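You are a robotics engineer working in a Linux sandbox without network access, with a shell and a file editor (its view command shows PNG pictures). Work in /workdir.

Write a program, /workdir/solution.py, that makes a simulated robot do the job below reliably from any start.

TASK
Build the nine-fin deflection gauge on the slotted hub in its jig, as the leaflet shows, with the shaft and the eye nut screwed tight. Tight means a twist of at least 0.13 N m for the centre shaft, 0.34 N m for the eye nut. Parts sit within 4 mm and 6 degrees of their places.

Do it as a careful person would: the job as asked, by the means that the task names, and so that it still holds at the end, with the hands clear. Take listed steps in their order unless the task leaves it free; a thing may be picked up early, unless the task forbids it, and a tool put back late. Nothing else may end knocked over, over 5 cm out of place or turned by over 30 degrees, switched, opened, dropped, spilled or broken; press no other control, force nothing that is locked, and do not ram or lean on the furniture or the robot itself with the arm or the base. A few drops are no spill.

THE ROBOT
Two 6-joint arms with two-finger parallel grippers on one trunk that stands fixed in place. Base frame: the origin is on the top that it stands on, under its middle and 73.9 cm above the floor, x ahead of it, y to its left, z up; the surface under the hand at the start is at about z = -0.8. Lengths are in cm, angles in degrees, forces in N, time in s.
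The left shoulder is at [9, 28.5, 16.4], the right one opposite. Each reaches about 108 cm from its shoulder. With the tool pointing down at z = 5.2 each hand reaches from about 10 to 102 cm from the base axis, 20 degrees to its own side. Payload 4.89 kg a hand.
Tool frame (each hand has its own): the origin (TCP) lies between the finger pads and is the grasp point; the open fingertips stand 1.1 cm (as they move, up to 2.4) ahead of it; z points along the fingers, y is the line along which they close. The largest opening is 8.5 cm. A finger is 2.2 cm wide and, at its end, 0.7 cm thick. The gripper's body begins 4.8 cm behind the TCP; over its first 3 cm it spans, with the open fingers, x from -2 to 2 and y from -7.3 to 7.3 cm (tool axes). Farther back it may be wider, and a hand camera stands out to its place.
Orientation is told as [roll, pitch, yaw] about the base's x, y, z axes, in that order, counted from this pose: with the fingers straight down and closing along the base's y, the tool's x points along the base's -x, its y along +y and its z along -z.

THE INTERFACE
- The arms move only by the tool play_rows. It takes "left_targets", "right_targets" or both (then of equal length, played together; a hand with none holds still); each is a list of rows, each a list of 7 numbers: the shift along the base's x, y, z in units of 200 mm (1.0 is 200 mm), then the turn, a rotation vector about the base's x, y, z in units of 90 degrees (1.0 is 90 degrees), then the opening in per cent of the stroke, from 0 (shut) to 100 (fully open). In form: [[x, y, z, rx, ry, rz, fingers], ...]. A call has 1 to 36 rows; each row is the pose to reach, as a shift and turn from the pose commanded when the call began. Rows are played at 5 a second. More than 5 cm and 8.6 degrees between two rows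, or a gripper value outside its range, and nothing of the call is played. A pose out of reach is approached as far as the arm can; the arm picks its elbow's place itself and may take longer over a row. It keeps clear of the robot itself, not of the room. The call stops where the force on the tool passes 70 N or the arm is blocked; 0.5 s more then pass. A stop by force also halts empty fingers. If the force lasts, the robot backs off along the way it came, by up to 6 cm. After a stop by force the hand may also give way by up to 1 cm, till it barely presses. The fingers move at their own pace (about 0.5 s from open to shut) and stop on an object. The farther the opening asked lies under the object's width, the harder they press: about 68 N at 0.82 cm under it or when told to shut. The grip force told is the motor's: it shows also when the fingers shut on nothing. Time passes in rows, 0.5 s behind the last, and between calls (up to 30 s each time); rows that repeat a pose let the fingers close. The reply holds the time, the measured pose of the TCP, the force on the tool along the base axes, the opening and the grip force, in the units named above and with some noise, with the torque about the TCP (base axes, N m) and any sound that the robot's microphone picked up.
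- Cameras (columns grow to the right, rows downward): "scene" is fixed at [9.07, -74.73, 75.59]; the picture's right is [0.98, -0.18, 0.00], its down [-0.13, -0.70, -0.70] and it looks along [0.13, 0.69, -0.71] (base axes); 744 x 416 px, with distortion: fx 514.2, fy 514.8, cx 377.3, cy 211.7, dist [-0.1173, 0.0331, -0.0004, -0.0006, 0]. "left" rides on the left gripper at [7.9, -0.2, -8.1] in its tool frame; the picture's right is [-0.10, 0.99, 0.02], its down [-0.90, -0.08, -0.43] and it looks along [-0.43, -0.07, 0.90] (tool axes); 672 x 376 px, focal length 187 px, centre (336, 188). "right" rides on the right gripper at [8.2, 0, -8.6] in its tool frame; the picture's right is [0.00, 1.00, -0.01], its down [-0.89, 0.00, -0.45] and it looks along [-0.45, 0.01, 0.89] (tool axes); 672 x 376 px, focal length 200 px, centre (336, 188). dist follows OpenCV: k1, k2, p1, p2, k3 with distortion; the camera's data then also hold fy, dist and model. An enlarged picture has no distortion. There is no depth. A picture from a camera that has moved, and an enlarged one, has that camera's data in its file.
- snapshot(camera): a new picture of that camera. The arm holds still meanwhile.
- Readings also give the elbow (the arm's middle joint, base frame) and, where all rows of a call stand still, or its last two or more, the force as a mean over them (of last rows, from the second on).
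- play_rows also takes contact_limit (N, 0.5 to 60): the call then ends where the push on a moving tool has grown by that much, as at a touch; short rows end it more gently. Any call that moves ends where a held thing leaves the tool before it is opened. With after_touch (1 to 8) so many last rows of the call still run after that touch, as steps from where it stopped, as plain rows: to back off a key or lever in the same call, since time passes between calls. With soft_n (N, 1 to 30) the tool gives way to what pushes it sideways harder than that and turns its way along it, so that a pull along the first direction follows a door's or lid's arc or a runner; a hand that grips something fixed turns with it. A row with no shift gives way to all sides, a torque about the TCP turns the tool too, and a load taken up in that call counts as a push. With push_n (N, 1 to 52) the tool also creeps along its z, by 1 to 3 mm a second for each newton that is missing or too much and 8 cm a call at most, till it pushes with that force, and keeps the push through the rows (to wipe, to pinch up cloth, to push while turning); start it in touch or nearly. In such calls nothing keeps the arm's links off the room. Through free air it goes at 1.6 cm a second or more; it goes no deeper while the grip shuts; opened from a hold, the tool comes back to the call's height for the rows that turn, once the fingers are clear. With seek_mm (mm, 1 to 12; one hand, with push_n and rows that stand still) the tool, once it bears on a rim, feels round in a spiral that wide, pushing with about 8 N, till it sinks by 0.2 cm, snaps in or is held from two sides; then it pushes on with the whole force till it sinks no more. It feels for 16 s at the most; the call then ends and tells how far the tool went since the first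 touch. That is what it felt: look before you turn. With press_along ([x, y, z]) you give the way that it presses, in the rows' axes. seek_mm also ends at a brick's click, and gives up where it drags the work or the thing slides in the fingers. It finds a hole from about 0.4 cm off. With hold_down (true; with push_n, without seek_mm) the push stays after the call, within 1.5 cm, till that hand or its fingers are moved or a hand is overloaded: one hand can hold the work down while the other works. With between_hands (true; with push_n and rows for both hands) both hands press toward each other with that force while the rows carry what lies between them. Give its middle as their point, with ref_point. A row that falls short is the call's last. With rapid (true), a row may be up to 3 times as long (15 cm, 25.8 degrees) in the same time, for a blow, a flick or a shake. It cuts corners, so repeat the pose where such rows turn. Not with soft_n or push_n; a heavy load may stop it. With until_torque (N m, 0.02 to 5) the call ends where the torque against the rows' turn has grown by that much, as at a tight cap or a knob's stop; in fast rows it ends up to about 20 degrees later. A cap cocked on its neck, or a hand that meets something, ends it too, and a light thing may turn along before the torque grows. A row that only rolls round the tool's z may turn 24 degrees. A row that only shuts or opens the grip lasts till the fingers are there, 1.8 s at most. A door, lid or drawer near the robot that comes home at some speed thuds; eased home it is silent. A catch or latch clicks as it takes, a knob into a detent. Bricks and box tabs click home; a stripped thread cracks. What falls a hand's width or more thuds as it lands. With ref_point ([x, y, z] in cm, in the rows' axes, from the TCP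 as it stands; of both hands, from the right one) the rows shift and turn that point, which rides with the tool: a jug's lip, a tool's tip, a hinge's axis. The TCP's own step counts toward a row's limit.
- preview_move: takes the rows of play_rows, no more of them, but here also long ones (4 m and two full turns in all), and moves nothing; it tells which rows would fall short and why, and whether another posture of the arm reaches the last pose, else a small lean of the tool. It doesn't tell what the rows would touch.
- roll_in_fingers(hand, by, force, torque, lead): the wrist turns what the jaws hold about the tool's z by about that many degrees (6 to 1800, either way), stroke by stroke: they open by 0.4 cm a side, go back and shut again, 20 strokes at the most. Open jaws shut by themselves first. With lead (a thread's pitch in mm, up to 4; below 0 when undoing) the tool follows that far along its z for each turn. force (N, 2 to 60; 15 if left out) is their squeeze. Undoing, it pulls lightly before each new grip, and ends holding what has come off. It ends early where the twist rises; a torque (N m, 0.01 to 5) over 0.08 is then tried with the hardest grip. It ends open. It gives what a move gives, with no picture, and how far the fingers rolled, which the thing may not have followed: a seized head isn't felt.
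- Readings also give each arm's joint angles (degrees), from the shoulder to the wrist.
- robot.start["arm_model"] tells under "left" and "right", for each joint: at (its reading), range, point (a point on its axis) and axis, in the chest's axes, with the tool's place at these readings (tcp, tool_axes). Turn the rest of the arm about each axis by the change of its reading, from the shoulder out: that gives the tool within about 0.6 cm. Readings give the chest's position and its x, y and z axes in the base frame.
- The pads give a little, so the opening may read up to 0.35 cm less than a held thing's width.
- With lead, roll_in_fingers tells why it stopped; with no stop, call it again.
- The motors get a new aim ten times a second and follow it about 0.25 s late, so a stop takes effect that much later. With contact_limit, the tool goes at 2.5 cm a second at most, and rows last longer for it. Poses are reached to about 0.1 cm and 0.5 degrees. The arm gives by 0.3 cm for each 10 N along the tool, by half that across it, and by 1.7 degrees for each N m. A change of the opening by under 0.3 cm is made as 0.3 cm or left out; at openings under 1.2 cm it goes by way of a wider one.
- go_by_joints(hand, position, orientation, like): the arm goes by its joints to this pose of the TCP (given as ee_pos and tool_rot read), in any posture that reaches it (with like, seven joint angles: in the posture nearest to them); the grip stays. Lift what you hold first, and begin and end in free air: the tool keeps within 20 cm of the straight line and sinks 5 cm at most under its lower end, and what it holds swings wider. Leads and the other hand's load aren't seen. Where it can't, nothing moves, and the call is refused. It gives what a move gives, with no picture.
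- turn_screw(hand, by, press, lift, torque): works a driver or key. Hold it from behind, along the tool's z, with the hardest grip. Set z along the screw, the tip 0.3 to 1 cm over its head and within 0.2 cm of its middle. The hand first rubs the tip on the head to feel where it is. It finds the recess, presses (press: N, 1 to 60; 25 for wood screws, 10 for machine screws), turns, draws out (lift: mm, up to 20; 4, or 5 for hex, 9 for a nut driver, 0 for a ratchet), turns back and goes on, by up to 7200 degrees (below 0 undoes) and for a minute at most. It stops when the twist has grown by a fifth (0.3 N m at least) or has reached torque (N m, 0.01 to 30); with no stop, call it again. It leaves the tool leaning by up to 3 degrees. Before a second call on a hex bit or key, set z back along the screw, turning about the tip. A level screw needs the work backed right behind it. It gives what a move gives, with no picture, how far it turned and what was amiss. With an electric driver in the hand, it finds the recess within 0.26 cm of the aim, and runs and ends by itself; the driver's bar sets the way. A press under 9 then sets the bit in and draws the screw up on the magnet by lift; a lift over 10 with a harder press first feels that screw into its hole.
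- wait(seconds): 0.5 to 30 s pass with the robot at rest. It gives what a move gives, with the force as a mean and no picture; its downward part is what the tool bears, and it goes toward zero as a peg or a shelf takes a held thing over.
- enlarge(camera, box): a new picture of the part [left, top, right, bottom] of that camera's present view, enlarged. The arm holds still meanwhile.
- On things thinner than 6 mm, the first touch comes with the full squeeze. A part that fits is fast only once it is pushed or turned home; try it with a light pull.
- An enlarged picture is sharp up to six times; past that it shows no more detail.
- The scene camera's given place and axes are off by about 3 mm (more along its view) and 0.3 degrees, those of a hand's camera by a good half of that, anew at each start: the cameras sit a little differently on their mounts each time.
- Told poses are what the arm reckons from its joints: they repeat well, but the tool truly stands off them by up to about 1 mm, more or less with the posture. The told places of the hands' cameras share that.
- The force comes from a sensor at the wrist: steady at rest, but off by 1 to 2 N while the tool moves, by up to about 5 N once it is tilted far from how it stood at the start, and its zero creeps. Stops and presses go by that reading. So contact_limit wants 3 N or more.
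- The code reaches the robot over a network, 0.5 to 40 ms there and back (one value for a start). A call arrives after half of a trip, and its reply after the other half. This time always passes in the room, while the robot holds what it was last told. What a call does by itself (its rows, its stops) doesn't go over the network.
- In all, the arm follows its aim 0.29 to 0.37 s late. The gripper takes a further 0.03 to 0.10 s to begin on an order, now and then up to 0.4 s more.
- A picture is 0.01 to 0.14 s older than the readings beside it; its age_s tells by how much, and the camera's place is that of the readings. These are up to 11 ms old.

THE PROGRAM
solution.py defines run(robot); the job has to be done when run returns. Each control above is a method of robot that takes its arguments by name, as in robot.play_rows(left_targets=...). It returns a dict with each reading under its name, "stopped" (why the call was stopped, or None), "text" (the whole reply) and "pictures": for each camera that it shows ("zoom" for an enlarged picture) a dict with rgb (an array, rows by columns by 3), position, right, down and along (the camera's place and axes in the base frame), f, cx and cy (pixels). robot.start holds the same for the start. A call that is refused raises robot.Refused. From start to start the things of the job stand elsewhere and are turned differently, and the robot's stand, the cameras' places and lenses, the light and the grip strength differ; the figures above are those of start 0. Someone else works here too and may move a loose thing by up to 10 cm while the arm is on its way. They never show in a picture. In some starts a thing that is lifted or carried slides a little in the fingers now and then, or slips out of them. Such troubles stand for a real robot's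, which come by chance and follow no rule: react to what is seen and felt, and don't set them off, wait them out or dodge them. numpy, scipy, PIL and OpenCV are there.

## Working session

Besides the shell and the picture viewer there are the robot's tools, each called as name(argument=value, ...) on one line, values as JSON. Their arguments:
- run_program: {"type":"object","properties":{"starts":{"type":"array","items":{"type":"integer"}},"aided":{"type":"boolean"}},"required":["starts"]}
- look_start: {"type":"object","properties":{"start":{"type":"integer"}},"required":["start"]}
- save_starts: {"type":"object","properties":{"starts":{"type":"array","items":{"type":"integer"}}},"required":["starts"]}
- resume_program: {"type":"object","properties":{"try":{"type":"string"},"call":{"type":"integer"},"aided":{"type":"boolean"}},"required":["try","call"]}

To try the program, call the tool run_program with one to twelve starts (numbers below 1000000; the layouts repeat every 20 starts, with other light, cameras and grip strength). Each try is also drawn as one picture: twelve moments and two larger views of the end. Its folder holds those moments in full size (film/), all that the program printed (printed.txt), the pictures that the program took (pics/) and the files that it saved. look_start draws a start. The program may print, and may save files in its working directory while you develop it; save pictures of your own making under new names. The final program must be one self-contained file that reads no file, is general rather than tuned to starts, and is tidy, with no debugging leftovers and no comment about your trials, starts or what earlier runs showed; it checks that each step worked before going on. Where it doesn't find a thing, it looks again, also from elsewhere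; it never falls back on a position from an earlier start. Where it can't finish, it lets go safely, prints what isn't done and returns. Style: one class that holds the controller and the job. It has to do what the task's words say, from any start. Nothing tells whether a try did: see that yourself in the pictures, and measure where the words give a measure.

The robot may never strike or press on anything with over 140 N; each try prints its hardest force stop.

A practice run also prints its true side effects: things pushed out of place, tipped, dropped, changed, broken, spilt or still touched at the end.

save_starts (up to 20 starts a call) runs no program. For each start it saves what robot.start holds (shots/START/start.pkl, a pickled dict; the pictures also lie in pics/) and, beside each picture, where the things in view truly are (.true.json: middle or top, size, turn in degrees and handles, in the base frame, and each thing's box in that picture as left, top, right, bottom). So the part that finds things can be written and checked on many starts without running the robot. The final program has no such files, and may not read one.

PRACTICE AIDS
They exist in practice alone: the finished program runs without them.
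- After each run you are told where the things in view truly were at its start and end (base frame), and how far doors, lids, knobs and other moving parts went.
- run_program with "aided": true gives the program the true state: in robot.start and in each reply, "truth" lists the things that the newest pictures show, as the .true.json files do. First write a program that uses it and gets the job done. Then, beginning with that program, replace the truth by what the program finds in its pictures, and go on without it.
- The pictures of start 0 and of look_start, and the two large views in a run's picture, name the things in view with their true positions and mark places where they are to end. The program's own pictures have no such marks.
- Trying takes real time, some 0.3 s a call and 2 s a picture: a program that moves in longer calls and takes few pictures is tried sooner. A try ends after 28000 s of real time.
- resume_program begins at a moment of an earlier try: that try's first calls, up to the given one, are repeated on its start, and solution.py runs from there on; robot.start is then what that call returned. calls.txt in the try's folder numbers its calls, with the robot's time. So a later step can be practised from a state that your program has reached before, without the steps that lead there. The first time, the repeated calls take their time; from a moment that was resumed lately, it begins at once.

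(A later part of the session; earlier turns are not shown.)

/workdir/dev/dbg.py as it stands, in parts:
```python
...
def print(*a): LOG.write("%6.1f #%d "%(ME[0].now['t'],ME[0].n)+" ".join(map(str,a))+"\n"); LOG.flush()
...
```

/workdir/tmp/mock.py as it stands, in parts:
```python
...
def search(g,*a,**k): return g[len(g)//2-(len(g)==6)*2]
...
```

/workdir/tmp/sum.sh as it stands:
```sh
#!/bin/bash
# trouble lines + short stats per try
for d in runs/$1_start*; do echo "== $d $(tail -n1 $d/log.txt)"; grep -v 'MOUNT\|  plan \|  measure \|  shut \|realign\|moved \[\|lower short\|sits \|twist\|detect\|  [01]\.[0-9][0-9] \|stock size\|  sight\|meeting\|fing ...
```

run_program(starts=[103,105,114,115,116,117,118,119,111,113], aided=true)

```text
start 103: the program ran to its end; ended at 1303 s after 796 calls; force stops 0; side effects: none; picture: runs/019_start103/film.png
truly, at the start (base frame, cm): gauge fin middle [55.8, 32.0, 7.7], turned 137.0 degrees; gauge fin middle [52.8, 28.9, 7.7], turned 137.0 degrees; gauge fin middle [49.9, 25.7, 7.7], turned 137.0 degrees; gauge fin middle [47.0, 22.6, 7.7], turned 137.0 degrees; gauge fin middle [44.1, 19.4, 7.7], turned 137.0 degrees; gauge fin middle [49.3, -16.2, 7.7], turned -176.0 degrees; gauge fin middle [49.6, -20.4, 7.7], turned -176.0 degrees; gauge fin middle [50.0, -24.7, 7.7], turned -176.0 degrees; gauge fin middle [50.3, -29.0, 7.7], turned -176.0 degrees; nose cap middle [30.7, 23.0, 1.8], turned 46.0 degrees; brass washer middle [52.0, -40.6, 0.0], turned -122.0 degrees; red collar middle [22.3, -37.2, 0.2], turned 75.0 degrees; centre shaft middle [35.0, -20.3, 9.4], turned -26.0 degrees; eye nut middle [33.1, -11.4, 0.8], turned 177.0 degrees; fin holder middle [51.0, 24.7, 1.1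], turned -133.0 degrees; fin holder middle [51.3, -22.5, 1.1], turned -86.0 degrees
truly, at the end (base frame, cm): gauge fin middle [35.9, -3.2, 11.4], turned -177.0 degrees; gauge fin middle [36.9, -0.1, 11.4], turned 143.0 degrees; gauge fin middle [39.6, 1.7, 11.4], turned 103.0 degrees; gauge fin middle [42.8, 1.2, 11.4], turned 63.0 degrees; gauge fin middle [43.3, -6.9, 11.4], turned -57.0 degrees; gauge fin middle [45.2, -4.3, 11.4], turned -16.0 degrees; gauge fin middle [40.1, -7.7, 11.4], turned -96.0 degrees; gauge fin middle [37.3, -6.2, 11.4], turned -137.0 degrees; nose cap middle [40.6, -3.0, 19.0], turned 29.0 degrees; red collar middle [40.6, -3.0, 22.0], turned 99.0 degrees; centre shaft middle [40.7, -2.9, 15.3], turned -7.0 degrees; eye nut middle [40.7, -2.9, 26.1], turned 163.0 degrees

start 105: the program ran to its end; ended at 1169 s after 558 calls; force stops 0; side effects: none; picture: runs/019_start105/film.png
truly, at the start (base frame, cm): gauge fin middle [37.5, -38.8, 7.2], turned -4.0 degrees; gauge fin middle [37.8, -35.0, 7.2], turned -4.0 degrees; gauge fin middle [38.0, -31.2, 7.2], turned -4.0 degrees; gauge fin middle [38.3, -27.4, 7.2], turned -4.0 degrees; gauge fin middle [38.6, -23.5, 7.2], turned -4.0 degrees; gauge fin middle [19.2, -33.2, 7.2], turned -153.0 degrees; gauge fin middle [21.0, -36.7, 7.2], turned -153.0 degrees; gauge fin middle [22.7, -40.1, 7.2], turned -153.0 degrees; gauge fin middle [24.4, -43.5, 7.2], turned -153.0 degrees; nose cap middle [18.9, 12.3, 1.7], turned 95.0 degrees; brass washer middle [4.0, -25.8, 0.0], turned 125.0 degrees; red collar middle [45.3, -39.5, 0.2], turned 48.0 degrees; centre shaft middle [47.9, 2.1, 8.8], turned -87.0 degrees; eye nut middle [13.5, -18.3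, 0.7], turned -83.0 degrees; alcohol spray trigger middle [36.2, -56.5, 16.2], turned to -0.0 degrees (shut 0.0, open 20.0); slotted hub middle [28.5, -7.2, 4.3], turned -87.0 degrees
truly, at the end (base frame, cm): gauge fin middle [32.4, -8.5, 10.7], turned -20.0 degrees; gauge fin middle [24.3, -7.1, 10.7], turned -180.0 degrees; gauge fin middle [27.8, -3.0, 10.7], turned 100.0 degrees; gauge fin middle [25.3, -4.4, 10.7], turned 141.0 degrees; gauge fin middle [30.6, -10.7, 10.7], turned -60.0 degrees; gauge fin middle [25.3, -9.9, 10.7], turned -139.0 degrees; gauge fin middle [27.8, -11.3, 10.7], turned -100.0 degrees; gauge fin middle [32.4, -5.6, 10.7], turned 20.0 degrees; gauge fin middle [30.6, -3.4, 10.7], turned 60.0 degrees; nose cap middle [28.5, -7.2, 17.8], turned 76.0 degrees; brass washer middle [28.4, -7.1, 19.9], turned -175.0 degrees; red collar middle [28.4, -7.1, 20.6], turned 104.0 degrees; centre shaft middle [28.5, -7.1, 14.3], turned -60.0 degrees; eye nut middle [28.5, -7.1, 23.8], turned -112.0 degrees
truly, parts that move: alcohol spray trigger turns from 0 (shut) to 20 (open) degrees: -0 at the start, -0 to -0 on the way, -0 at the end

start 114: the program ran to its end; ended at 1081 s after 537 calls; force stops 0; side effects: none; picture: runs/019_start114/film.png
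truly, at the start (base frame, cm): gauge fin middle [51.5, 32.1, 7.0], turned 155.0 degrees; gauge fin middle [49.9, 28.6, 7.0], turned 155.0 degrees; gauge fin middle [48.3, 25.2, 7.0], turned 155.0 degrees; gauge fin middle [46.7, 21.7, 7.0], turned 155.0 degrees; gauge fin middle [45.1, 18.3, 7.0], turned 155.0 degrees; gauge fin middle [45.4, -5.4, 7.0], turned -178.0 degrees; gauge fin middle [45.5, -9.2, 7.0], turned -178.0 degrees; gauge fin middle [45.6, -13.0, 7.0], turned -178.0 degrees; gauge fin middle [45.7, -16.8, 7.0], turned -178.0 degrees; nose cap middle [17.3, 21.1, 1.5], turned -133.0 degrees; brass washer middle [25.5, -17.1, -0.2], turned 104.0 degrees; red collar middle [45.3, 2.9, 0.0], turned 148.0 degrees; centre shaft middle [25.5, -5.9, 8.6], turned -16.0 degrees; eye nut middle [20.8, -25.9, 1.1], turned 22.0 degrees; leaflet middle [66.1, -8.3, 11.9], turned -83.0 degrees; fin holder middle [46.8, -11.0, 0.8], turned -88.0 degrees
truly, at the end (base frame, cm): gauge fin middle [29.9, 7.7, 10.5], turned -174.0 degrees; gauge fin middle [30.6, 10.5, 10.5], turned 146.0 degrees; gauge fin middle [33.0, 12.2, 10.5], turned 107.0 degrees; gauge fin middle [38.2, 7.2, 10.5], turned -13.0 degrees; gauge fin middle [37.9, 10.1, 10.5], turned 26.0 degrees; gauge fin middle [35.8, 12.1, 10.5], turned 66.0 degrees; gauge fin middle [36.7, 4.8, 10.5], turned -54.0 degrees; gauge fin middle [33.9, 4.0, 10.5], turned -94.0 degrees; gauge fin middle [31.2, 5.1, 10.5], turned -134.0 degrees; nose cap middle [34.1, 8.2, 17.7], turned -148.0 degrees; brass washer middle [34.1, 8.2, 19.8], turned 129.0 degrees; red collar middle [34.1, 8.2, 20.5], turned 132.0 degrees; centre shaft middle [34.1, 8.2, 14.2], turned 36.0 degrees; eye nut middle [34.1, 8.2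, 23.7], turned 153.0 degrees

start 115: the program ran to its end; ended at 1184 s after 551 calls; force stops 0; side effects: none; picture: runs/019_start115/film.png
truly, at the start (base frame, cm): gauge fin middle [32.2, -38.7, 6.4], turned -13.0 degrees; gauge fin middle [33.1, -35.0, 6.4], turned -13.0 degrees; gauge fin middle [34.0, -31.3, 6.4], turned -13.0 degrees; gauge fin middle [34.8, -27.5, 6.4], turned -13.0 degrees; gauge fin middle [35.7, -23.8, 6.4], turned -13.0 degrees; gauge fin middle [46.9, 11.7, 6.4], turned -56.0 degrees; gauge fin middle [50.0, 13.8, 6.4], turned -56.0 degrees; gauge fin middle [53.2, 15.9, 6.4], turned -56.0 degrees; gauge fin middle [56.4, 18.0, 6.4], turned -56.0 degrees; nose cap middle [16.2, 7.4, 1.1], turned -172.0 degrees; brass washer middle [40.2, 6.8, -0.4], turned 173.0 degrees; red collar middle [14.3, -1.9, -0.3], turned 31.0 degrees; centre shaft middle [15.9, -22.1, 7.9], turned 97.0 degrees; eye nut middle [23.1, -6.5, 0.2], turned 58.0 degrees; fin holder middle [50.9, 15.9, 0.5], turned 34.0 degrees; fin holder middle [32.7, -31.0, 0.5], turned 77.0 degrees
truly, at the end (base frame, cm): gauge fin middle [27.5, -5.2, 9.7], turned -148.0 degrees; gauge fin middle [29.8, -6.9, 9.7], turned -108.0 degrees; gauge fin middle [30.9, 1.3, 9.7], turned 92.0 degrees; gauge fin middle [26.9, -2.3, 9.7], turned 172.0 degrees; gauge fin middle [28.3, 0.2, 9.7], turned 132.0 degrees; gauge fin middle [33.7, 0.4, 9.7], turned 52.0 degrees; gauge fin middle [35.2, -2.0, 9.7], turned 12.0 degrees; gauge fin middle [32.7, -6.8, 9.7], turned -68.0 degrees; gauge fin middle [34.8, -4.8, 9.7], turned -28.0 degrees; nose cap middle [31.1, -2.9, 16.5], turned -160.0 degrees; brass washer middle [31.1, -2.9, 18.6],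 turned 144.0 degrees; red collar middle [31.1, -2.9, 19.2], turned 42.0 degrees; centre shaft middle [31.1, -2.9, 13.2], turned -93.0 degrees; eye nut middle [31.1, -2.9, 22.3], turned -93.0 degrees
truly, parts that move: alcohol spray trigger turns from 0 (shut) to 20 (open) degrees: -0 at the start, -0 to -0 on the way, -0 at the end

start 116: the program ran to its end; ended at 1161 s after 536 calls; force stops 0; side effects: none; picture: runs/019_start116/film.png
truly, at the start (base frame, cm): gauge fin middle [36.9, 25.1, 7.8], turned -172.0 degrees; gauge fin middle [37.5, 21.0, 7.8], turned -172.0 degrees; gauge fin middle [38.1, 16.9, 7.8], turned -172.0 degrees; gauge fin middle [38.7, 12.8, 7.8], turned -172.0 degrees; gauge fin middle [39.3, 8.6, 7.8], turned -172.0 degrees; gauge fin middle [21.2, -33.4, 7.8], turned 15.0 degrees; gauge fin middle [20.1, -29.3, 7.8], turned 15.0 degrees; gauge fin middle [19.1, -25.3, 7.8], turned 15.0 degrees; gauge fin middle [18.0, -21.3, 7.8], turned 15.0 degrees; nose cap middle [16.9, 1.9, 1.7], turned -137.0 degrees; brass washer middle [50.5, -0.5, -0.2], turned -32.0 degrees; red collar middle [50.8, -39.7, 0.0], turned 78.0 degrees; centre shaft middle [37.6, -37.0, 9.6], turned -18.0 degrees; leaflet middle [65.9, -34.8, 13.1], turned -94.0 degrees; fin holder middle [39.5, 17.1, 0.9], turned -82.0 degrees; parts board middle [40.6, -26.4, 0.9], turned 76.0 degrees
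truly, at the end (base frame, cm): gauge fin middle [33.9, -8.6, 11.7], turned -106.0 degrees; gauge fin middle [34.8, 0.4, 11.7], turned 94.0 degrees; gauge fin middle [39.3, -6.2, 11.7], turned -26.0 degrees; gauge fin middle [37.9, -0.4, 11.7], turned 54.0 degrees; gauge fin middle [39.7, -3.0, 11.7], turned 14.0 degrees; gauge fin middle [30.6, -3.7, 11.7], turned 174.0 degrees; gauge fin middle [31.4, -6.8, 11.7], turned -145.0 degrees; gauge fin middle [32.0, -0.8, 11.7], turned 134.0 degrees; gauge fin middle [37.1, -8.4, 11.7], turned -65.0 degrees; nose cap middle [35.2, -4.2, 19.6], turned -163.0 degrees; brass washer middle [35.2, -4.2, 22.0], turned -59.0 degrees; red collar middle [35.2, -4.2, 22.7], turned 132.0 degrees; centre shaft middle [35.2, -4.2, 15.7], turned 151.0 degrees; eye nut middle [35.2, -4.2, 26.3], turned -42.0 degrees

start 117: the program ran to its end; ended at 1118 s after 520 calls; force stops 0; side effects: none; picture: runs/019_start117/film.png
truly, at the start (base frame, cm): gauge fin middle [50.4, 27.8, 8.3], turned 164.0 degrees; gauge fin middle [49.2, 23.7, 8.3], turned 164.0 degrees; gauge fin middle [48.0, 19.6, 8.3], turned 164.0 degrees; gauge fin middle [46.9, 15.6, 8.3], turned 164.0 degrees; gauge fin middle [45.7, 11.5, 8.3], turned 164.0 degrees; gauge fin middle [46.5, -19.2, 8.3], turned 171.0 degrees; gauge fin middle [45.8, -23.4, 8.3], turned 171.0 degrees; gauge fin middle [45.1, -27.6, 8.3], turned 171.0 degrees; gauge fin middle [44.4, -31.8, 8.3], turned 171.0 degrees; nose cap middle [63.6, -1.3, 1.4], turned -83.0 degrees; brass washer middle [22.2, -52.3, -0.7], turned -57.0 degrees; red collar middle [23.0, -27.1, -0.4], turned -82.0 degrees; centre shaft middle [36.3, -20.9, 10.2], turned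 166.0 degrees; eye nut middle [36.0, -44.2, 0.1], turned -106.0 degrees; fin holder middle [46.9, -25.7, 0.6], turned -99.0 degrees; slotted hub middle [42.0, -6.3, 4.6], turned -98.0 degrees
truly, at the end (base frame, cm): gauge fin middle [37.4, -5.5, 12.6], turned 170.0 degrees; gauge fin middle [38.9, -2.7, 12.6], turned 130.0 degrees; gauge fin middle [42.0, -1.6, 12.6], turned 90.0 degrees; gauge fin middle [45.0, -2.7, 12.6], turned 49.0 degrees; gauge fin middle [46.6, -5.5, 12.6], turned 10.0 degrees; gauge fin middle [46.0, -8.7, 12.6], turned -30.0 degrees; gauge fin middle [43.6, -10.7, 12.6], turned -70.0 degrees; gauge fin middle [40.3, -10.7, 12.6], turned -110.0 degrees; gauge fin middle [37.9, -8.6, 12.6], turned -150.0 degrees; nose cap middle [42.0, -6.3, 21.4], turned -114.0 degrees; brass washer middle [42.0, -6.3, 24.1], turned 33.0 degrees; red collar middle [42.0, -6.3, 24.9], turned -74.0 degrees; centre shaft middle [42.0, -6.3, 17.1], turned -138.0 degrees; eye nut middle [42.0, -6.3, 28.9], turned -122.0 degrees

start 118: the program ran to its end; ended at 1030 s after 512 calls; force stops 0; side effects: none; picture: runs/019_start118/film.png
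truly, at the start (base frame, cm): gauge fin middle [51.5, 31.7, 6.3], turned 160.0 degrees; gauge fin middle [50.1, 28.1, 6.3], turned 160.0 degrees; gauge fin middle [48.8, 24.4, 6.3], turned 160.0 degrees; gauge fin middle [47.4, 20.8, 6.3], turned 160.0 degrees; gauge fin middle [46.1, 17.1, 6.3], turned 160.0 degrees; gauge fin middle [30.3, -29.7, 6.3], turned 0.0 degrees; gauge fin middle [30.3, -25.8, 6.3], turned 0.0 degrees; gauge fin middle [30.3, -21.9, 6.3], turned 0.0 degrees; gauge fin middle [30.3, -18.0, 6.3], turned 0.0 degrees; nose cap middle [55.9, 5.6, 1.3], turned 159.0 degrees; brass washer middle [25.4, 2.0, -0.3], turned -97.0 degrees; red collar middle [43.9, -40.6, -0.1], turned -80.0 degrees; centre shaft middle [47.5, -30.5, 7.8], turned 4.0 degrees; eye nut middle [50.2, -7.0, 0.4], turned -38.0 degrees; leaflet middle [66.1, -27.4, 11.5], turned -91.0 degrees; fin holder middle [50.0, 24.0, 0.6], turned -110.0 degrees
truly, at the end (base frame, cm): gauge fin middle [34.4, -1.2, 9.5], turned -140.0 degrees; gauge fin middle [36.9, -2.7, 9.5], turned -101.0 degrees; gauge fin middle [39.9, -2.2, 9.5], turned -61.0 degrees; gauge fin middle [40.0, 5.3, 9.5], turned 59.0 degrees; gauge fin middle [41.8, 2.9, 9.5], turned 19.0 degrees; gauge fin middle [33.4, 1.6, 9.5], turned 179.0 degrees; gauge fin middle [34.5, 4.3, 9.5], turned 139.0 degrees; gauge fin middle [37.0, 5.8, 9.5], turned 99.0 degrees; gauge fin middle [41.8, 0.0, 9.5], turned -21.0 degrees; nose cap middle [37.7, 1.6, 16.1], turned 138.0 degrees; brass washer middle [37.8, 1.5, 18.0], turned -118.0 degrees; red collar middle [37.7, 1.5, 18.6], turned -62.0 degrees; centre shaft middle [37.7, 1.6, 12.9], turned -160.0 degrees; eye nut middle [37.7, 1.6, 21.6], turned -66.0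 degrees

start 119: the program ran to its end; ended at 1103 s after 530 calls; force stops 0; side effects: none; picture: runs/019_start119/film.png
truly, at the start (base frame, cm): gauge fin middle [42.3, 34.0, 6.7], turned -165.0 degrees; gauge fin middle [43.3, 30.0, 6.7], turned -165.0 degrees; gauge fin middle [44.3, 26.0, 6.7], turned -165.0 degrees; gauge fin middle [45.4, 22.0, 6.7], turned -165.0 degrees; gauge fin middle [46.4, 18.0, 6.7], turned -165.0 degrees; gauge fin middle [48.3, -16.2, 6.7], turned -163.0 degrees; gauge fin middle [49.5, -20.2, 6.7], turned -163.0 degrees; gauge fin middle [50.7, -24.2, 6.7], turned -163.0 degrees; gauge fin middle [51.9, -28.2, 6.7], turned -163.0 degrees; nose cap middle [20.5, 2.1, 1.0], turned -44.0 degrees; brass washer middle [40.2, -15.0, -0.7], turned 24.0 degrees; red collar middle [52.2, -37.4, -0.5], turned -35.0 degrees; centre shaft middle [32.6, -19.5, 8.2], turned 146.0 degrees; eye nut middle [48.3, -7.7, 0.1], turned -34.0 degrees; leaflet middle [69.8, -25.4, 11.6], turned -77.0 degrees; fin holder middle [51.5, -21.8, 0.4], turned -73.0 degrees
truly, at the end (base frame, cm): gauge fin middle [32.8, 0.1, 10.1], turned -173.0 degrees; gauge fin middle [33.5, 3.1, 10.1], turned 147.0 degrees; gauge fin middle [36.0, 5.0, 10.1], turned 107.0 degrees; gauge fin middle [39.0, 4.8, 10.1], turned 67.0 degrees; gauge fin middle [41.4, 2.8, 10.1], turned 27.0 degrees; gauge fin middle [40.0, -3.0, 10.1], turned -53.0 degrees; gauge fin middle [41.7, -0.3, 10.1], turned -13.0 degrees; gauge fin middle [37.0, -3.9, 10.1], turned -93.0 degrees; gauge fin middle [34.1, -2.7, 10.1], turned -133.0 degrees; nose cap middle [37.3, 0.6, 17.4], turned -16.0 degrees; brass washer middle [37.3, 0.6, 19.6], turned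 51.0 degrees; red collar middle [37.3, 0.6, 20.2], turned 31.0 degrees; centre shaft middle [37.3, 0.6, 13.9], turned -158.0 degrees; eye nut middle [37.3, 0.6, 23.5], turned -122.0 degrees

start 111: the program ran to its end; ended at 1110 s after 520 calls; force stops 0; side effects: none; picture: runs/019_start111/film.png
truly, at the start (base frame, cm): gauge fin middle [42.4, 29.8, 7.8], turned -145.0 degrees; gauge fin middle [44.8, 26.4, 7.8], turned -145.0 degrees; gauge fin middle [47.2, 23.0, 7.8], turned -145.0 degrees; gauge fin middle [49.6, 19.5, 7.8], turned -145.0 degrees; gauge fin middle [52.0, 16.1, 7.8], turned -145.0 degrees; gauge fin middle [54.4, -15.6, 7.8], turned 173.0 degrees; gauge fin middle [53.9, -19.7, 7.8], turned 173.0 degrees; gauge fin middle [53.4, -23.9, 7.8], turned 173.0 degrees; gauge fin middle [52.9, -28.0, 7.8], turned 173.0 degrees; nose cap middle [27.1, 0.4, 1.8], turned -5.0 degrees; brass washer middle [45.5, -17.0, 0.0], turned -71.0 degrees; red collar middle [26.5, -14.9, 0.2], turned -172.0 degrees; centre shaft middle [35.8, -16.9, 9.5], turned 50.0 degrees; eye nut middle [37.6, -44.9, 0.8], turned -33.0 degrees; fin holder middle [48.4, 23.8, 1.1], turned -55.0 degrees; alcohol spray trigger middle [53.5, -50.6, 17.8], turned to -0.0 degrees (shut 0.0, open 20.0)
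truly, at the end (base frame, cm): gauge fin middle [37.3, -1.1, 11.5], turned -174.0 degrees; gauge fin middle [38.0, 2.0, 11.5], turned 146.0 degrees; gauge fin middle [40.7, 3.9, 11.5], turned 106.0 degrees; gauge fin middle [43.8, 3.6, 11.5], turned 66.0 degrees; gauge fin middle [46.1, 1.4, 11.5], turned 26.0 degrees; gauge fin middle [44.5, -4.4, 11.5], turned -54.0 degrees; gauge fin middle [46.4, -1.7, 11.5], turned -14.0 degrees; gauge fin middle [41.5, -5.3, 11.5], turned -94.0 degrees; gauge fin middle [38.7, -3.9, 11.5], turned -134.0 degrees; nose cap middle [41.9, -0.6, 19.2], turned 20.0 degrees; brass washer middle [41.9, -0.6, 21.5], turned -46.0 degrees; red collar middle [41.9, -0.6, 22.2], turned 173.0 degrees; centre shaft middle [41.9, -0.6, 15.5], turned -174.0 degrees; eye nut middle [41.9, -0.6, 25.7], turned -41.0 degrees
truly, parts that move: alcohol spray trigger turns from 0 (shut) to 20 (open) degrees: -0 at the start, -0 to -0 on the way, -0 at the end

start 113: the program ran to its end; ended at 1079 s after 533 calls; force stops 0; side effects: none; picture: runs/019_start113/film.png
truly, at the start (base frame, cm): gauge fin middle [40.3, 23.3, 7.0], turned -140.0 degrees; gauge fin middle [42.8, 20.3, 7.0], turned -140.0 degrees; gauge fin middle [45.4, 17.3, 7.0], turned -140.0 degrees; gauge fin middle [47.9, 14.3, 7.0], turned -140.0 degrees; gauge fin middle [50.4, 11.3, 7.0], turned -140.0 degrees; gauge fin middle [34.9, -14.9, 7.0], turned 155.0 degrees; gauge fin middle [33.2, -18.4, 7.0], turned 155.0 degrees; gauge fin middle [31.6, -22.0, 7.0], turned 155.0 degrees; gauge fin middle [29.9, -25.5, 7.0], turned 155.0 degrees; nose cap middle [14.4, 23.7, 1.2], turned -3.0 degrees; red collar middle [39.3, 0.6, -0.3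], turned -91.0 degrees; centre shaft middle [17.4, -17.6, 8.6], turned 157.0 degrees; eye nut middle [27.2, -32.3, 0.2], turned 15.0 degrees; alcohol spray trigger middle [51.3, -1.3, 17.3], turned to -0.0 degrees (shut 0.0, open 20.0); alcohol spray middle [54.1, -2.3, 10.5], turned -19.0 degrees; fin holder middle [46.4, 18.1, 0.6], turned -50.0 degrees
truly, at the end (base frame, cm): gauge fin middle [24.4, 0.1, 10.5], turned -157.0 degrees; gauge fin middle [26.0, 5.5, 10.5], turned 123.0 degrees; gauge fin middle [31.5, 4.9, 10.5], turned 44.0 degrees; gauge fin middle [28.8, 6.2, 10.5], turned 83.0 degrees; gauge fin middle [24.2, 3.2, 10.5], turned 163.0 degrees; gauge fin middle [31.8, -0.7, 10.5], turned -36.0 degrees; gauge fin middle [29.3, -2.3, 10.5], turned -77.0 degrees; gauge fin middle [32.7, 2.1, 10.5], turned 3.0 degrees; gauge fin middle [26.4, -2.0, 10.5], turned -117.0 degrees; nose cap middle [28.3, 1.8, 17.9], turned 0.0 degrees; brass washer middle [28.3, 1.9, 20.1], turned -16.0 degrees; red collar middle [28.3, 1.9, 20.8], turned -45.0 degrees; centre shaft middle [28.3, 1.9, 14.3], turned 60.0 degrees; eye nut middle [28.3, 1.9, 24.1], turned 4.0 degrees
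truly, parts that move: alcohol spray trigger turns from 0 (shut) to 20 (open) degrees: -0 at the start, -0 to -0 on the way, -0 at the end
```

```bash
cd /workdir && tmp/sum.sh 019 170 14
```

```text
== runs/019_start103 1303.2 #796 END cpu 164
 108.6 #97   fixtures [('jig', [40.5, -3.0, -0.1], -176), ('board', [36.5, -29.7, -0.1], 99)]
 178.6 #119   caught True [-3.8  3.4 -1.6]
 908.2 #436   caught False [-0.2  0.3  0. ]
 919.1 #447   caught False [-0.3  0.8  0.1]
 930.2 #458   caught False [0.2 0.5 0.3]
 941.5 #469   caught True [-4.   5.7 -0.9]
 970.1 #483 eye nut: it isn't on its seat
1093.8 #610 eye nut: neither hand can get at it
1281.7 #794 Stopped: the eye nut isn't to be seen. Not fitted: 1 eye nut
   short: 0.43 0.46 0.21 0.04 0.28 0.29 0.06 -0.41 0.12 -0.30 -0.08 0.43 0.40 0.17 -0.12 0.33 0.33 -0.04 0.19 -0.14 0.82 1.00 0.95 0.35 0.41
== runs/019_start105 1168.8 #558 END cpu 56
 118.2 #98   fixtures [('jig', [28.5, -7.2, -0.2], -177), ('board', [45.7, 7.6, -0.2], 112)]
 934.8 #424   caught False [0.1 0.4 0.1]
 946.5 #435   caught False [-0.3  0.4 -0.2]
 958.4 #446   caught False [-0.6  0.2 -0.1]
1161.2 #556 The gauge is built, with the shaft and the eye nut tight.
   short: 0.02 0.01 -0.19 -0.13 -0.11 -0.15 -0.24 -0.31 -0.12 0.28 0.28 -0.06 0.01 -0.10 0.01 -0.04 0.01 0.42 0.66 0.67 0.01
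== runs/019_start111 1110.2 #520 END cpu 56
 110.6 #97   fixtures [('jig', [41.9, -0.7, -0.1], -172), ('board', [38.1, -25.2, -0.1], 93)]
1106.0 #519 The gauge is built, with the shaft and the eye nut tight.
   short: 0.20 -0.13 -0.03 -0.04 -0.05 0.04 -0.12 -0.04 -0.07 -0.06 0.05 -0.08 0.16 -0.07 0.16 -0.07 0.26 0.29
== runs/019_start113 1078.9 #533 END cpu 57
 107.2 #97   fixtures [('jig', [28.4, 1.9, -0.7], 165), ('board', [16.1, -23.7, -0.7], 73)]
 668.6 #310   caught True [-3.1  0.6 -0.1]
1074.9 #532 The gauge is built, with the shaft and the eye nut tight.
   short: 0.03 -0.28 -0.21 -0.00 -0.16 0.03 -0.34 -0.26 0.02 2.69 2.68 -0.09 0.01 -0.04 0.00 -0.01 -0.04 -0.07
== runs/019_start114 1081.2 #537 END cpu 61
 107.2 #97   fixtures [('jig', [34.1, 8.2, -0.4], -172), ('board', [22.0, -13.3, -0.4], 65)]
 886.1 #427   caught False [-0.1  0.  -0.5]
1076.6 #536 The gauge is built, with the shaft and the eye nut tight.
   short: -0.02 -0.13 -0.18 -0.07 0.12 0.02 0.15 -0.02 0.66 0.66 0.49 0.49 -0.06 -0.08 -0.05 -0.06 0.06 -0.03 0.77 0.12
== runs/019_start115 1184.0 #551 END cpu 61
 111.3 #97   fixtures [('jig', [31.1, -2.9, -0.6], 174), ('board', [18.0, -30.2, -0.6], 87)]
1180.1 #550 The gauge is built, with the shaft and the eye nut tight.
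   short: 0.25 -0.06 -0.15 -0.20 -0.16 -0.12 -0.03 -0.22 0.04 -0.08 2.97 -0.05 -0.01 -0.02 -0.05 0.12 0.00 0.18
== runs/019_start116 1161.0 #536 END cpu 57
 110.0 #97   fixtures [('jig', [35.2, -4.2, -0.4], 176), ('board', [40.6, -26.2, -0.4], 76)]
1156.8 #535 The gauge is built, with the shaft and the eye nut tight.
   short: 0.16 -0.11 -0.10 -0.18 -0.10 -0.29 -0.07 -0.15 -0.30 -0.15 -0.03 0.01 -0.07 -0.11 -0.07 -0.06 0.12
== runs/019_start117 1118.0 #520 END cpu 53
 112.2 #97   fixtures [('jig', [41.7, -6.3, -0.9], 172), ('board', [32.5, -29.4, -0.9], 77)]
1113.2 #519 The gauge is built, with the shaft and the eye nut tight.
   short: 0.22 -0.17 -0.06 -0.14 -0.06 -0.18 0.00 0.06 0.04 -0.03 0.12 -0.07 0.14 -0.09 0.18 -0.06 0.38 0.38
== runs/019_start118 1029.8 #512 END cpu 58
 108.4 #97   fixtures [('jig', [37.6, 1.6, -0.5], -179), ('board', [45.7, -22.7, -0.5], 117)]
1025.7 #511 The gauge is built, with the shaft and the eye nut tight.
   short: 0.03 -0.13 -0.10 -0.14 -0.12 -0.03 0.00 -0.16 -0.09 -0.09 0.01 0.00 0.86 0.01 0.04 0.02 -0.01 0.11
== runs/019_start119 1102.8 #530 END cpu 56
 106.4 #97   fixtures [('jig', [37.0, 0.8, -0.8], -171), ('board', [34.3, -29.9, -0.8], 98)]
 907.6 #423   caught False [-0.4  0.4  0.1]
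1098.2 #529 The gauge is built, with the shaft and the eye nut tight.
   short: 0.11 -0.09 -0.26 0.08 -0.17 -0.18 -0.18 -0.19 -0.20 -0.28 0.12 -0.12 -0.02 -0.14 0.07 -0.15 0.51 0.14
```

```bash
cd /workdir && for n in 103 105 114 119; do echo == $n; awk '/MOUNT nut/{f=1} f' runs/019_start$n/log.txt | grep -v 'push on the tool\|has grown' | head -n $([ $n = 103 ] && echo 48 || echo 30) | cut -c1-220; done; ls runs/019_start103/o04*
```

```text
== 103
 844.0 #397 MOUNT nut 14 cpu 54
 844.0 #397   plan right cost 1.87 [ 23.  30.   2. -17.  11.  33.] cam -0.7
 854.3 #402   measure 0.71 nut at [ 33.11 -11.52   0.88] tilt 102.6 yaw 87 | off [ 0.01 -0.12  0.08] tilt 102 yaw 177.0
 854.3 #402   plan right cost 1.77 [ 23.  30.   2. -17.  11.  33.] cam -0.7
 857.0 #404   measure 0.70 nut at [ 33.11 -11.52   0.81] tilt 101.8 yaw 88 | off [ 0.01 -0.12  0.01] tilt 102 yaw 177.0
 865.7 #410   lower short -0.14 push [0.7 0.8 0.7]
 868.2 #412   shut 4.68 of 4.61 [-1.7, 0.2, -0.1] 53.4
 869.6 #413   meeting [ 53.98  34.17  31.15 -53.29   8.88 -27.36]
 873.7 #415   sight 0.50 nut at [23.41 11.56 29.76] tilt 65.7 yaw 64 | off [-0.09 -0.24 -0.04] tilt 66 yaw 159.0
 877.8 #417   sight 0.43 nut at [23.58 11.55 29.63] tilt 66.7 yaw 64 | off [-0.02 -0.25 -0.17] tilt 66 yaw 159.0
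 883.2 #420   shut 1.05 of 0.98 [3.4, -1.4, 3.7] 53.7
 894.6 #425   realign 0.57 cap at [40.72 -3.05 18.63] tilt 0.0 yaw -17 | off [ 0.02 -0.05 -0.37] tilt 0 yaw 28.0
 894.6 #425    moved [-0.07  0.04 -0.  ] q [-39.  55.  32.  -0.   0.  82.] held nut at [40.8  -3.12 29.72] tilt 0.2 yaw -137 | off [ 0.2   0.08 -0.28] tilt 1 yaw -137.0
 902.2 #430   lower short 0.82 push [ 1.5 -0.6  0.9]
 908.2 #436   caught False [-0.2  0.3  0. ]
 913.1 #441   lower short 1.00 push [-0.4  0.2  1.4]
 919.1 #447   caught False [-0.3  0.8  0.1]
 924.2 #452   lower short 0.95 push [-0.3 -0.1  0.9]
 930.2 #458   caught False [0.2 0.5 0.3]
 935.5 #463   lower short 0.35 push [ 2.1 -2.4  0.1]
 941.5 #469   caught True [-4.   5.7 -0.9]
 945.0 #472   lower short 0.41 push [ 0.1 -0.2  1.4]
 970.1 #483   sits 0.61 nut at [40.63 -3.05 25.94] tilt 0.3 yaw 163 | off [-0.07 -0.15 -0.16] tilt 0 yaw 163.0
 970.1 #483    sits False [-0.1  -0.    0.53]
 970.1 #483 eye nut: it isn't on its seat
 971.8 #484 MOUNT nut 14 cpu 56
 993.7 #494 stock size [1.01 1.01 0.98] bench -0.13 hub at [40.72 -3.05  6.12] tilt 0.0 yaw -17 | off [ 0.02 -0.15  1.52] tilt 0 yaw -87.0 arm [-0.02  0.09  0.11]
 993.7 #494  detect nut 1 -> 0
1042.2 #552 stock size [1.01 1.01 0.98] bench -0.13 hub at [40.72 -3.05  6.12] tilt 0.0 yaw -17 | off [ 0.02 -0.15  1.52] tilt 0 yaw -87.0 arm [-0.02  0.09  0.11]
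1042.2 #552  detect nut 1 -> 0
1093.8 #610 stock size [1.01 1.01 0.98] bench -0.13 hub at [40.72 -3.05  6.12] tilt 0.0 yaw -17 | off [ 0.02 -0.15  1.52] tilt 0 yaw -87.0 arm [-0.02  0.09  0.11]
1093.8 #610  detect nut 1 -> 1
1093.8 #610     0.39 nut at [ -7.13 -41.63   3.91] tilt 0.0 yaw -108 | off [-47.83 -38.73 -22.19] tilt 0 yaw 163.0
1093.8 #610 eye nut: neither hand can get at it
1111.9 #611 MOUNT nut 14 cpu 101
1129.0 #620 stock size [1.01 1.01 0.98] bench -0.13 hub at [40.72 -3.05  6.12] tilt 0.0 yaw -17 arm [-0.02  0.09  0.11]
1129.0 #620  detect nut 1 -> 0
1176.7 #678 stock size [1.01 1.01 0.98] bench -0.13 hub at [40.72 -3.05  6.12] tilt 0.0 yaw -17 | off [ 0.02 -0.15  1.52] tilt 0 yaw -87.0 arm [-0.02  0.09  0.11]
1176.7 #678  detect nut 1 -> 0
1229.3 #736 stock size [1.01 1.01 0.98] bench -0.13 hub at [40.72 -3.05  6.12] tilt 0.0 yaw -17 | off [ 0.02 -0.15  1.52] tilt 0 yaw -87.0 arm [-0.02  0.09  0.11]
1229.3 #736  detect nut 1 -> 0
1281.7 #794 stock size [1.01 1.01 0.98] bench -0.13 hub at [40.72 -3.05  6.12] tilt 0.0 yaw -17 | off [ 0.02 -0.15  1.52] tilt 0 yaw -87.0 arm [-0.02  0.09  0.11]
1281.7 #794  detect nut 1 -> 0
1281.7 #794 Stopped: the eye nut isn't to be seen. Not fitted: 1 eye nut
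1303.2 #796 END cpu 164
== 105
 866.6 #386 MOUNT nut 14 cpu 55
 866.6 #386   plan right cost 0.51 [ 35.  23.   2.   9.   5. 152.] cam -0.9
 874.5 #390   measure 0.77 nut at [ 13.6  -18.37   0.71] tilt 103.4 yaw -172 | off [ 0.1  -0.07  0.01] tilt 101 yaw -83.0
 874.5 #390   plan right cost 0.51 [ 35.  23.   2.   9.   4. 154.] cam -0.9
 879.6 #392   measure 0.76 nut at [ 13.59 -18.33   0.72] tilt 103.4 yaw -173 | off [ 0.09 -0.03  0.02] tilt 101 yaw -83.0
 888.6 #398   lower short 0.01 push [0.2 0.4 0.7]
 891.4 #400   shut 4.11 of 4.09 [-0.7, -1.5, 0.1] 89.0
 892.9 #401   meeting [ 41.57  35.13  31.15 -61.58  20.87  11.09]
 899.5 #403   sight 0.56 nut at [32.81 11.58 29.61] tilt 48.8 yaw 65 | off [-0.09 -0.12  0.01] tilt 48 yaw 155.0
 903.5 #405   sight 0.46 nut at [32.87 11.59 29.57] tilt 48.1 yaw 65 | off [-0.03 -0.11 -0.03] tilt 48 yaw 155.0
 909.0 #408   shut 0.95 of 0.87 [-0.8, 3.1, 0.5] 88.7
 920.4 #413   realign 0.62 cap at [28.51 -7.2  17.82] tilt 0.0 yaw -18 | off [ 0.01 -0.    0.02] tilt 0 yaw 78.0
 920.4 #413    moved [-0.02 -0.04 -0.  ] q [-51.  52.  30.  -0.   0.  94.] held nut at [28.45 -7.17 28.56] tilt 0.3 yaw -138 | off [ 0.15  0.03 -0.04] tilt 0 yaw -137.0
 928.4 #418   lower short 0.42 push [ 0.9  2.2 -1.4]
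 934.8 #424   caught False [0.1 0.4 0.1]
 940.1 #429   lower short 0.66 push [-0.3  0.   1.3]
 946.5 #435   caught False [-0.3  0.4 -0.2]
 951.9 #440   lower short 0.67 push [-0.3  0.4  0.9]
 958.4 #446   caught False [-0.6  0.2 -0.1]
 964.0 #451   lower short 0.01 push [ 0.6 -0.3  1.3]
 974.6 #456   sits 0.63 nut at [28.59 -7.01 24.66] tilt 0.4 yaw 162 | off [0.09 0.09 0.26] tilt 0 yaw 162.0
 974.6 #456    sits True [0.08 0.19 0.35]
 986.0 #460   shut 0.92 of 0.87 [1.7, 2.6, 0.2] 89.0
1002.3 #468   shut 0.92 of 0.87 [-0.1, 1.9, 0.1] 88.6
1020.6 #477   shut 0.92 of 0.87 [0.8, 1.0, 0.0] 88.5
1038.8 #486   shut 0.92 of 0.87 [0.1, 1.1, 0.2] 88.8
1057.0 #495   shut 0.92 of 0.87 [1.7, 0.2, -0.2] 89.3
1075.3 #504   shut 0.92 of 0.87 [1.1, 0.4, 0.1] 89.0
1094.4 #513   shut 0.92 of 0.87 [1.9, -0.4, -0.1] 88.4
1112.8 #522   shut 0.92 of 0.87 [1.8, -0.2, 0.1] 88.6
== 114
 807.5 #386 MOUNT nut 14 cpu 59
 807.5 #386   plan left cost 0.87 [-67.  69.   2.   0.   0.  12.] cam -0.9
 828.0 #393   measure 0.75 nut at [ 20.75 -25.78   1.06] tilt 117.5 yaw -68 | off [-0.05  0.12 -0.04] tilt 118 yaw 22.0
 828.0 #393   plan left cost 0.72 [-67.  69.   2.   0.   0.  14.] cam -0.9
 833.8 #395   measure 0.69 nut at [ 20.75 -25.79   1.09] tilt 117.6 yaw -67 | off [-0.05  0.11 -0.01] tilt 118 yaw 22.0
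 842.9 #401   lower short -0.03 push [0.  0.3 0.5]
 845.6 #403   shut 4.20 of 4.06 [0.8, -0.1, 0.5] 86.9
 847.0 #404   meeting [-54.22  34.63  30.55 -52.1   -8.54   8.5 ]
 851.5 #406   sight 0.53 nut at [ 23.66 -11.58  29.69] tilt 65.9 yaw -64 | off [-0.04  0.02 -0.01] tilt 65 yaw 25.0
 855.3 #408   sight 0.32 nut at [ 24.03 -11.39  29.72] tilt 65.7 yaw -64 | off [0.33 0.21 0.02] tilt 65 yaw 25.0
 860.7 #411   shut 0.97 of 0.86 [-0.7, -0.6, 0.9] 87.4
 872.6 #416   realign 0.56 cap at [34.13  8.31 17.6 ] tilt 0.0 yaw -12 | off [ 0.03  0.11 -0.1 ] tilt 0 yaw -145.0
 872.6 #416    moved [-0.02  0.03 -0.  ] q [ 47.  56.  30.  -0.   0. 100.] held nut at [34.06  8.21 28.31] tilt 0.2 yaw 147 | off [-0.34  0.21 -0.09] tilt 1 yaw 148.0
 880.1 #421   lower short 0.77 push [-0.3 -0.4  1.5]
 886.1 #427   caught False [-0.1  0.  -0.5]
 891.7 #432   lower short 0.12 push [-2.2  2.4  0.8]
 901.9 #437   sits 0.57 nut at [34.04  8.32 24.53] tilt 0.2 yaw 88 | off [-0.06  0.12  0.23] tilt 0 yaw 88.0
 901.9 #437    sits True [-0.09  0.01  0.44]
 913.1 #441   shut 0.97 of 0.86 [-1.0, 0.3, -0.1] 86.7
 929.6 #449   shut 0.91 of 0.86 [-0.2, -0.3, 0.0] 86.3
 947.7 #458   shut 0.91 of 0.86 [-0.8, -0.5, 0.4] 87.0
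 965.1 #467   shut 0.97 of 0.86 [-1.4, -1.1, 0.7] 86.7
 983.2 #476   shut 0.91 of 0.86 [-1.4, -1.5, -0.1] 86.4
1001.4 #485   shut 0.91 of 0.86 [-1.1, -1.6, 0.3] 86.9
1018.8 #494   shut 0.91 of 0.86 [-1.6, -1.6, 0.2] 86.8
1036.7 #503   shut 0.91 of 0.86 [-1.0, -2.6, 0.1] 86.5
1043.3 #506    > play_rows ['stopped in row 20 (right hand): the torque grew by the amount asked; the commanded pose is now the measured one']
1045.2 #508   twist 0.02 spin -58 z 25.65 [-1.1, 0.7, -0.7]
1047.0 #510   twist 0.16 spin -59 z 25.66 [-1.3, 1.3, -0.6]
1048.8 #512   twist 0.18 spin -61 z 25.65 [-1.0, 1.1, 0.1]
== 119
 832.2 #383 MOUNT nut 14 cpu 53
 832.2 #383   plan right cost 0.98 [  25.   52.    1.    0.    0. -156.] cam -1.0
 842.9 #387   measure 0.64 nut at [48.4  -7.58  0.07] tilt 103.2 yaw -128 | off [ 0.1   0.12 -0.03] tilt 102 yaw -34.0
 842.9 #387   plan right cost 0.77 [  25.   52.    1.    0.    0. -168.] cam -0.9
 854.0 #390   measure 0.73 nut at [48.36 -7.55  0.1 ] tilt 104.5 yaw -124 | off [ 0.06  0.15 -0.  ] tilt 102 yaw -34.0
 862.5 #396   lower short -0.15 push [-0.2 -0.2  0.4]
 865.0 #398   shut 4.60 of 4.44 [-0.9, -0.8, 1.2] 32.4
 866.4 #399   meeting [ 53.97  33.91  30.8  -54.     8.96  -8.9 ]
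 874.7 #402   sight 0.58 nut at [23.67 11.62 29.6 ] tilt 48.6 yaw 65 | off [-0.03 -0.08 -0.  ] tilt 48 yaw 155.0
 878.4 #404   sight 0.35 nut at [23.66 11.63 29.6 ] tilt 48.0 yaw 65 | off [-0.04 -0.07  0.  ] tilt 48 yaw 155.0
 883.5 #407   shut 0.99 of 0.94 [0.3, 0.1, -1.7] 32.7
 894.2 #412   realign 0.63 cap at [37.27  0.82 17.38] tilt 0.0 yaw 29 | off [-0.03  0.02 -0.02] tilt 0 yaw -14.0
 894.2 #412    moved [ 0.03 -0.03 -0.  ] q [-38.  50.  30.  -1.   0.  87.] held nut at [37.22  0.85 28.16] tilt 0.5 yaw -131 | off [-0.08  0.05 -0.04] tilt 1 yaw -130.0
 901.7 #417   lower short 0.51 push [ 0.   0.2 -0.5]
 907.6 #423   caught False [-0.4  0.4  0.1]
 912.9 #428   lower short 0.14 push [ 2.2 -1.8  0.9]
 931.0 #436   sits 0.59 nut at [37.18  0.82 23.91] tilt 0.1 yaw 169 | off [-0.02  0.12 -0.19] tilt 0 yaw 169.0
 931.0 #436    sits True [-0.1  -0.   -0.02]
 941.1 #440   shut 0.97 of 0.94 [-0.1, -2.8, 0.5] 32.7
 956.0 #448   shut 0.99 of 0.94 [-0.5, -0.9, -0.1] 32.8
 974.2 #457   shut 0.97 of 0.94 [-0.6, -0.7, -0.3] 32.9
 991.5 #466   shut 0.97 of 0.94 [-0.6, -0.7, -0.3] 32.3
1008.9 #475   shut 0.99 of 0.94 [0.9, -1.3, -0.3] 33.0
1027.6 #484   shut 0.99 of 0.94 [-1.9, 0.6, 0.2] 32.5
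1045.7 #493   shut 0.97 of 0.94 [-1.8, -0.1, -0.7] 32.9
1063.0 #502   shut 0.97 of 0.94 [-2.0, -0.1, -1.0] 33.2
1070.7 #506    > play_rows ['stopped in row 5 (left hand): the torque grew by the amount asked; the commanded pose is now the measured one']
1072.5 #508   twist 0.05 spin -75 z 25.37 [-0.1, 1.4, -0.6]
1074.3 #510   twist 0.06 spin -77 z 25.37 [0.5, 1.7, -0.8]
1076.2 #512   twist 0.05 spin -78 z 25.38 [1.4, 2.3, -0.8]
runs/019_start103/o0402_m_nut.jpg
runs/019_start103/o0404_m_nut.jpg
runs/019_start103/o0415_sight_nut.jpg
runs/019_start103/o0417_sight_nut.jpg
runs/019_start103/o0425_realign_cap.jpg
runs/019_start103/o0483_sits_nut.jpg
```

```bash
cd /workdir && cat > tmp/t30.py <<'P'
import glob,re,json,numpy as np
for d in sorted(glob.glob('runs/019_*')+glob.glob('runs/018_*')):
    L=open(d+'/log.txt').read()
    m=re.search(r'stock size \[(.*?)\] bench (\S+)',L)
    if not m: continue
    K=float(m.group(1).split()[2])
    offs=[]
    for a in re.finditer(r'  sits (\S+) (\w+) at \[(.*?)\].*?(?:off \[(.*?)\].*)?\n.*?sits (True|False) \[(.*?)\]',L):
        offs.append((a.group(2),float(a.group(6).split()[2]),float(a.group(4).split()[2]) if a.group(4) else np.nan))
    print(d[-12:],K,' '.join('%s%+.2f'%(k[0] if k!='fin' else '',z) for k,z,t in offs))
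    print('        true err ',' '.join('%s%+.2f'%(k[0] if k!='fin' else '',z-t) for k,z,t in offs))
P
python tmp/t30.py
```

```text
018_start100 0.98 s-0.28 s+0.26 -0.05 -0.28 -0.31 +0.00 +0.04 -0.22 -0.31 -0.36 -0.41 c-0.06 w-0.32 c-0.42 n+0.38 n+0.33
        true err  s-0.04 s+0.05 -0.06 -0.06 -0.06 -0.06 -0.06 -0.06 -0.06 -0.06 -0.06 c+0.04 w-0.01 c+0.01 n+0.03 n+0.11
018_start102 0.99 s+0.38 s+0.29 -0.09 +0.25 -0.35 +0.02 -0.30 -0.25 +0.00 +0.04 -0.30 c+0.11 w+0.03 c-0.00 n+0.30 n+0.20
        true err  s+0.23 s+0.13 -0.02 -0.03 -0.02 -0.02 -0.02 -0.03 -0.02 -0.02 -0.02 c+0.15 w+0.18 c+0.18 n+0.54 n+0.43
018_start103 1.26 
        true err  
018_start105 0.94 s-0.27 s-0.27 -0.25 -0.26 -0.36 -0.31 -0.33 -0.30 -0.28 -0.28
        true err  s-0.01 s-0.03 -0.07 -0.07 -0.07 -0.07 -0.07 -0.07 -0.07 -0.07
018_start107 1.13 s-0.00 s+0.21 -0.26 -0.09 -0.05 -0.33 -0.25 +0.02 -0.01 -0.04 -0.09 c+0.10 w-0.02 c-0.11 n+0.13 n+0.17
        true err  s+0.12 s+0.19 +0.06 +0.06 +0.05 +0.06 +0.06 +0.06 +0.06 +0.06 +0.06 c+0.22 w+0.22 c+0.23 n+0.37 n+0.44
018_start108 0.98 s+0.19 s-0.01 -0.38 -0.45 -0.26 -0.37 -0.38 -0.35 -0.05 -0.32 -0.38 c-0.02 w-0.28 c-0.35 n-0.01 n+0.35
        true err  s-0.13 s-0.05 -0.12 -0.13 -0.12 -0.12 -0.13 -0.12 -0.12 -0.12 -0.12 c-0.09 w-0.04 c-0.03 n-0.05 n+0.04
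018_start109 0.95 s+0.22 s+0.24 -0.28 -0.31 -0.30 -0.30 +0.23 -0.29 -0.32 -0.32 -0.24 c+0.05 w-0.19 c-0.28 n+0.39 n+0.20
        true err  s-0.02 s+0.05 -0.05 -0.04 -0.05 -0.05 -0.05 -0.05 -0.05 -0.05 -0.05 c+0.13 w+0.05 c+0.07 n+0.19 n+0.26
018_start112 0.9 s+0.02 s+0.31 -0.29 -0.25 -0.29 -0.28 -0.29 -0.31 -0.04 -0.13 -0.31 c+0.05 w-0.23 c-0.18 n+0.28 n+0.02
        true err  s-0.03 s+0.02 -0.06 -0.07 -0.06 -0.07 -0.07 -0.06 -0.06 -0.07 -0.07 c+0.07 w+0.09 c+0.05 n+0.15 n+0.19
018_start114 0.94 s+0.04 s-0.30 +0.26 -0.43 -0.32 -0.22 -0.36 -0.28 -0.30 -0.28 -0.32 c-0.17
        true err  s+0.04 s+0.11 -0.03 -0.03 -0.02 -0.02 -0.03 -0.02 -0.02 -0.03 -0.03 c+0.12
018_start115 0.89 s+0.27 s-0.04 -0.31 -0.37 -0.14 -0.25 -0.11 -0.01 -0.32 -0.26 -0.29 c+0.02 w+0.03 c-0.12
        true err  s+0.22 s+0.15 +0.01 +0.01 +0.00 +0.01 +0.01 +0.01 +0.01 +0.00 +0.00 c+0.17 w+0.22 c+0.20
019_start103 0.98 s+0.33 s-0.23 +0.26 -0.10 -0.36 -0.31 -0.29 -0.24 -0.13 -0.35 -0.05 c+0.18 w+0.13 c-0.03 n+0.53
        true err  s+0.32 s+0.30 +0.13 +0.12 +0.12 +0.13 +0.13 +0.13 +0.13 +0.13 +0.12 c+0.37 w+0.40 c+0.42 n+0.69
019_start105 0.94 s-0.24 s-0.01 -0.01 -0.39 -0.35 -0.21 -0.28 -0.11 -0.32 -0.33 -0.35 c-0.18 w-0.13 c-0.32 n+0.35 n-0.03
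        true err  s+0.01 s-0.02 -0.05 -0.06 -0.06 -0.06 -0.05 -0.06 -0.05 -0.05 -0.06 c-0.02 w-0.09 c-0.04 n+0.09 n+0.06
019_start111 1.01 s+0.26 s+0.05 +0.27 -0.27 -0.23 -0.05 -0.16 -0.29 -0.30 -0.33 -0.00 c+0.05 w-0.16 c-0.18 n-0.00 n+0.13
        true err  s+0.04 s+0.15 -0.04 -0.04 -0.04 -0.04 -0.05 -0.04 -0.04 -0.04 -0.04 c+0.11 w+0.10 c+0.19 n+0.29 n+0.29
019_start113 0.98 s+0.03 s-0.02 -0.31 -0.25 -0.34 -0.20 -0.03 -0.39 -0.34 -0.32 -0.36 c-0.18 w-0.34 c-0.44 n+0.36 n+0.04
        true err  s+0.03 s+0.03 -0.09 -0.09 -0.08 -0.09 -0.09 -0.09 -0.08 -0.09 -0.09 c+0.01 w-0.04 c-0.02 n+0.20 n+0.08
019_start114 0.94 s-0.21 s-0.24 -0.33 -0.41 -0.33 +0.05 -0.34 -0.02 -0.32 -0.31 -0.32 c-0.07 w-0.20 c-0.27 n+0.44 n+0.42
        true err  s+0.03 s+0.09 -0.04 -0.04 -0.04 -0.04 -0.03 -0.04 -0.03 -0.04 -0.03 c+0.10 w+0.03 c+0.07 n+0.21 n+0.18
019_start115 0.9 s-0.33 s-0.27 -0.35 -0.27 -0.36 -0.32 -0.38 -0.07 -0.39 -0.22 -0.32 c+0.03 w-0.20 c-0.21 n+0.14 n+0.31
        true err  s+0.11 s+0.05 -0.06 -0.07 -0.07 -0.07 -0.07 -0.07 -0.07 -0.06 -0.07 c+0.03 w+0.07 c+0.04 n+0.27 n+0.20
019_start116 1.05 s+0.06 s-0.27 -0.35 -0.33 -0.32 -0.35 -0.31 -0.29 -0.28 -0.33 -0.32 c-0.12 w-0.30 c-0.35 n-0.04 n-0.09
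        true err  s+0.19 s+0.02 -0.02 -0.02 -0.02 -0.02 -0.02 -0.02 -0.02 -0.01 -0.02 c+0.04 w+0.03 c+0.00 n+0.24 n+0.17
019_start117 1.16 s+0.05 s-0.29 -0.05 -0.12 -0.04 +0.25 +0.05 -0.21 -0.26 -0.09 -0.34 c+0.13 w-0.02 c-0.18 n+0.05 n+0.17
        true err  s+0.15 s+0.15 +0.02 +0.03 +0.02 +0.03 +0.02 +0.03 +0.03 +0.03 +0.03 c+0.16 w+0.19 c+0.18 n+0.38 n+0.37
019_start118 0.86 s-0.21 s-0.26 -0.26 -0.33 -0.32 -0.33 -0.26 -0.37 -0.09 -0.34 -0.37 c-0.01 w-0.19 c-0.24 n+0.02 n+0.43
        true err  s-0.04 s+0.08 -0.05 -0.05 -0.05 -0.05 -0.05 -0.05 -0.06 -0.05 -0.05 c+0.08 w-0.01 c-0.01 n+0.04 n+0.15
019_start119 0.95 s-0.20 s-0.25 -0.31 -0.01 -0.37 -0.28 -0.36 +0.01 -0.09 -0.34 -0.31 c+0.05 w-0.23 c-0.32 n-0.02 n+0.11
        true err  s-0.03 s+0.04 -0.16 -0.16 -0.16 -0.16 -0.16 -0.16 -0.16 -0.16 -0.16 c+0.02 w+0.03 c-0.03 n+0.17 n+0.14
```

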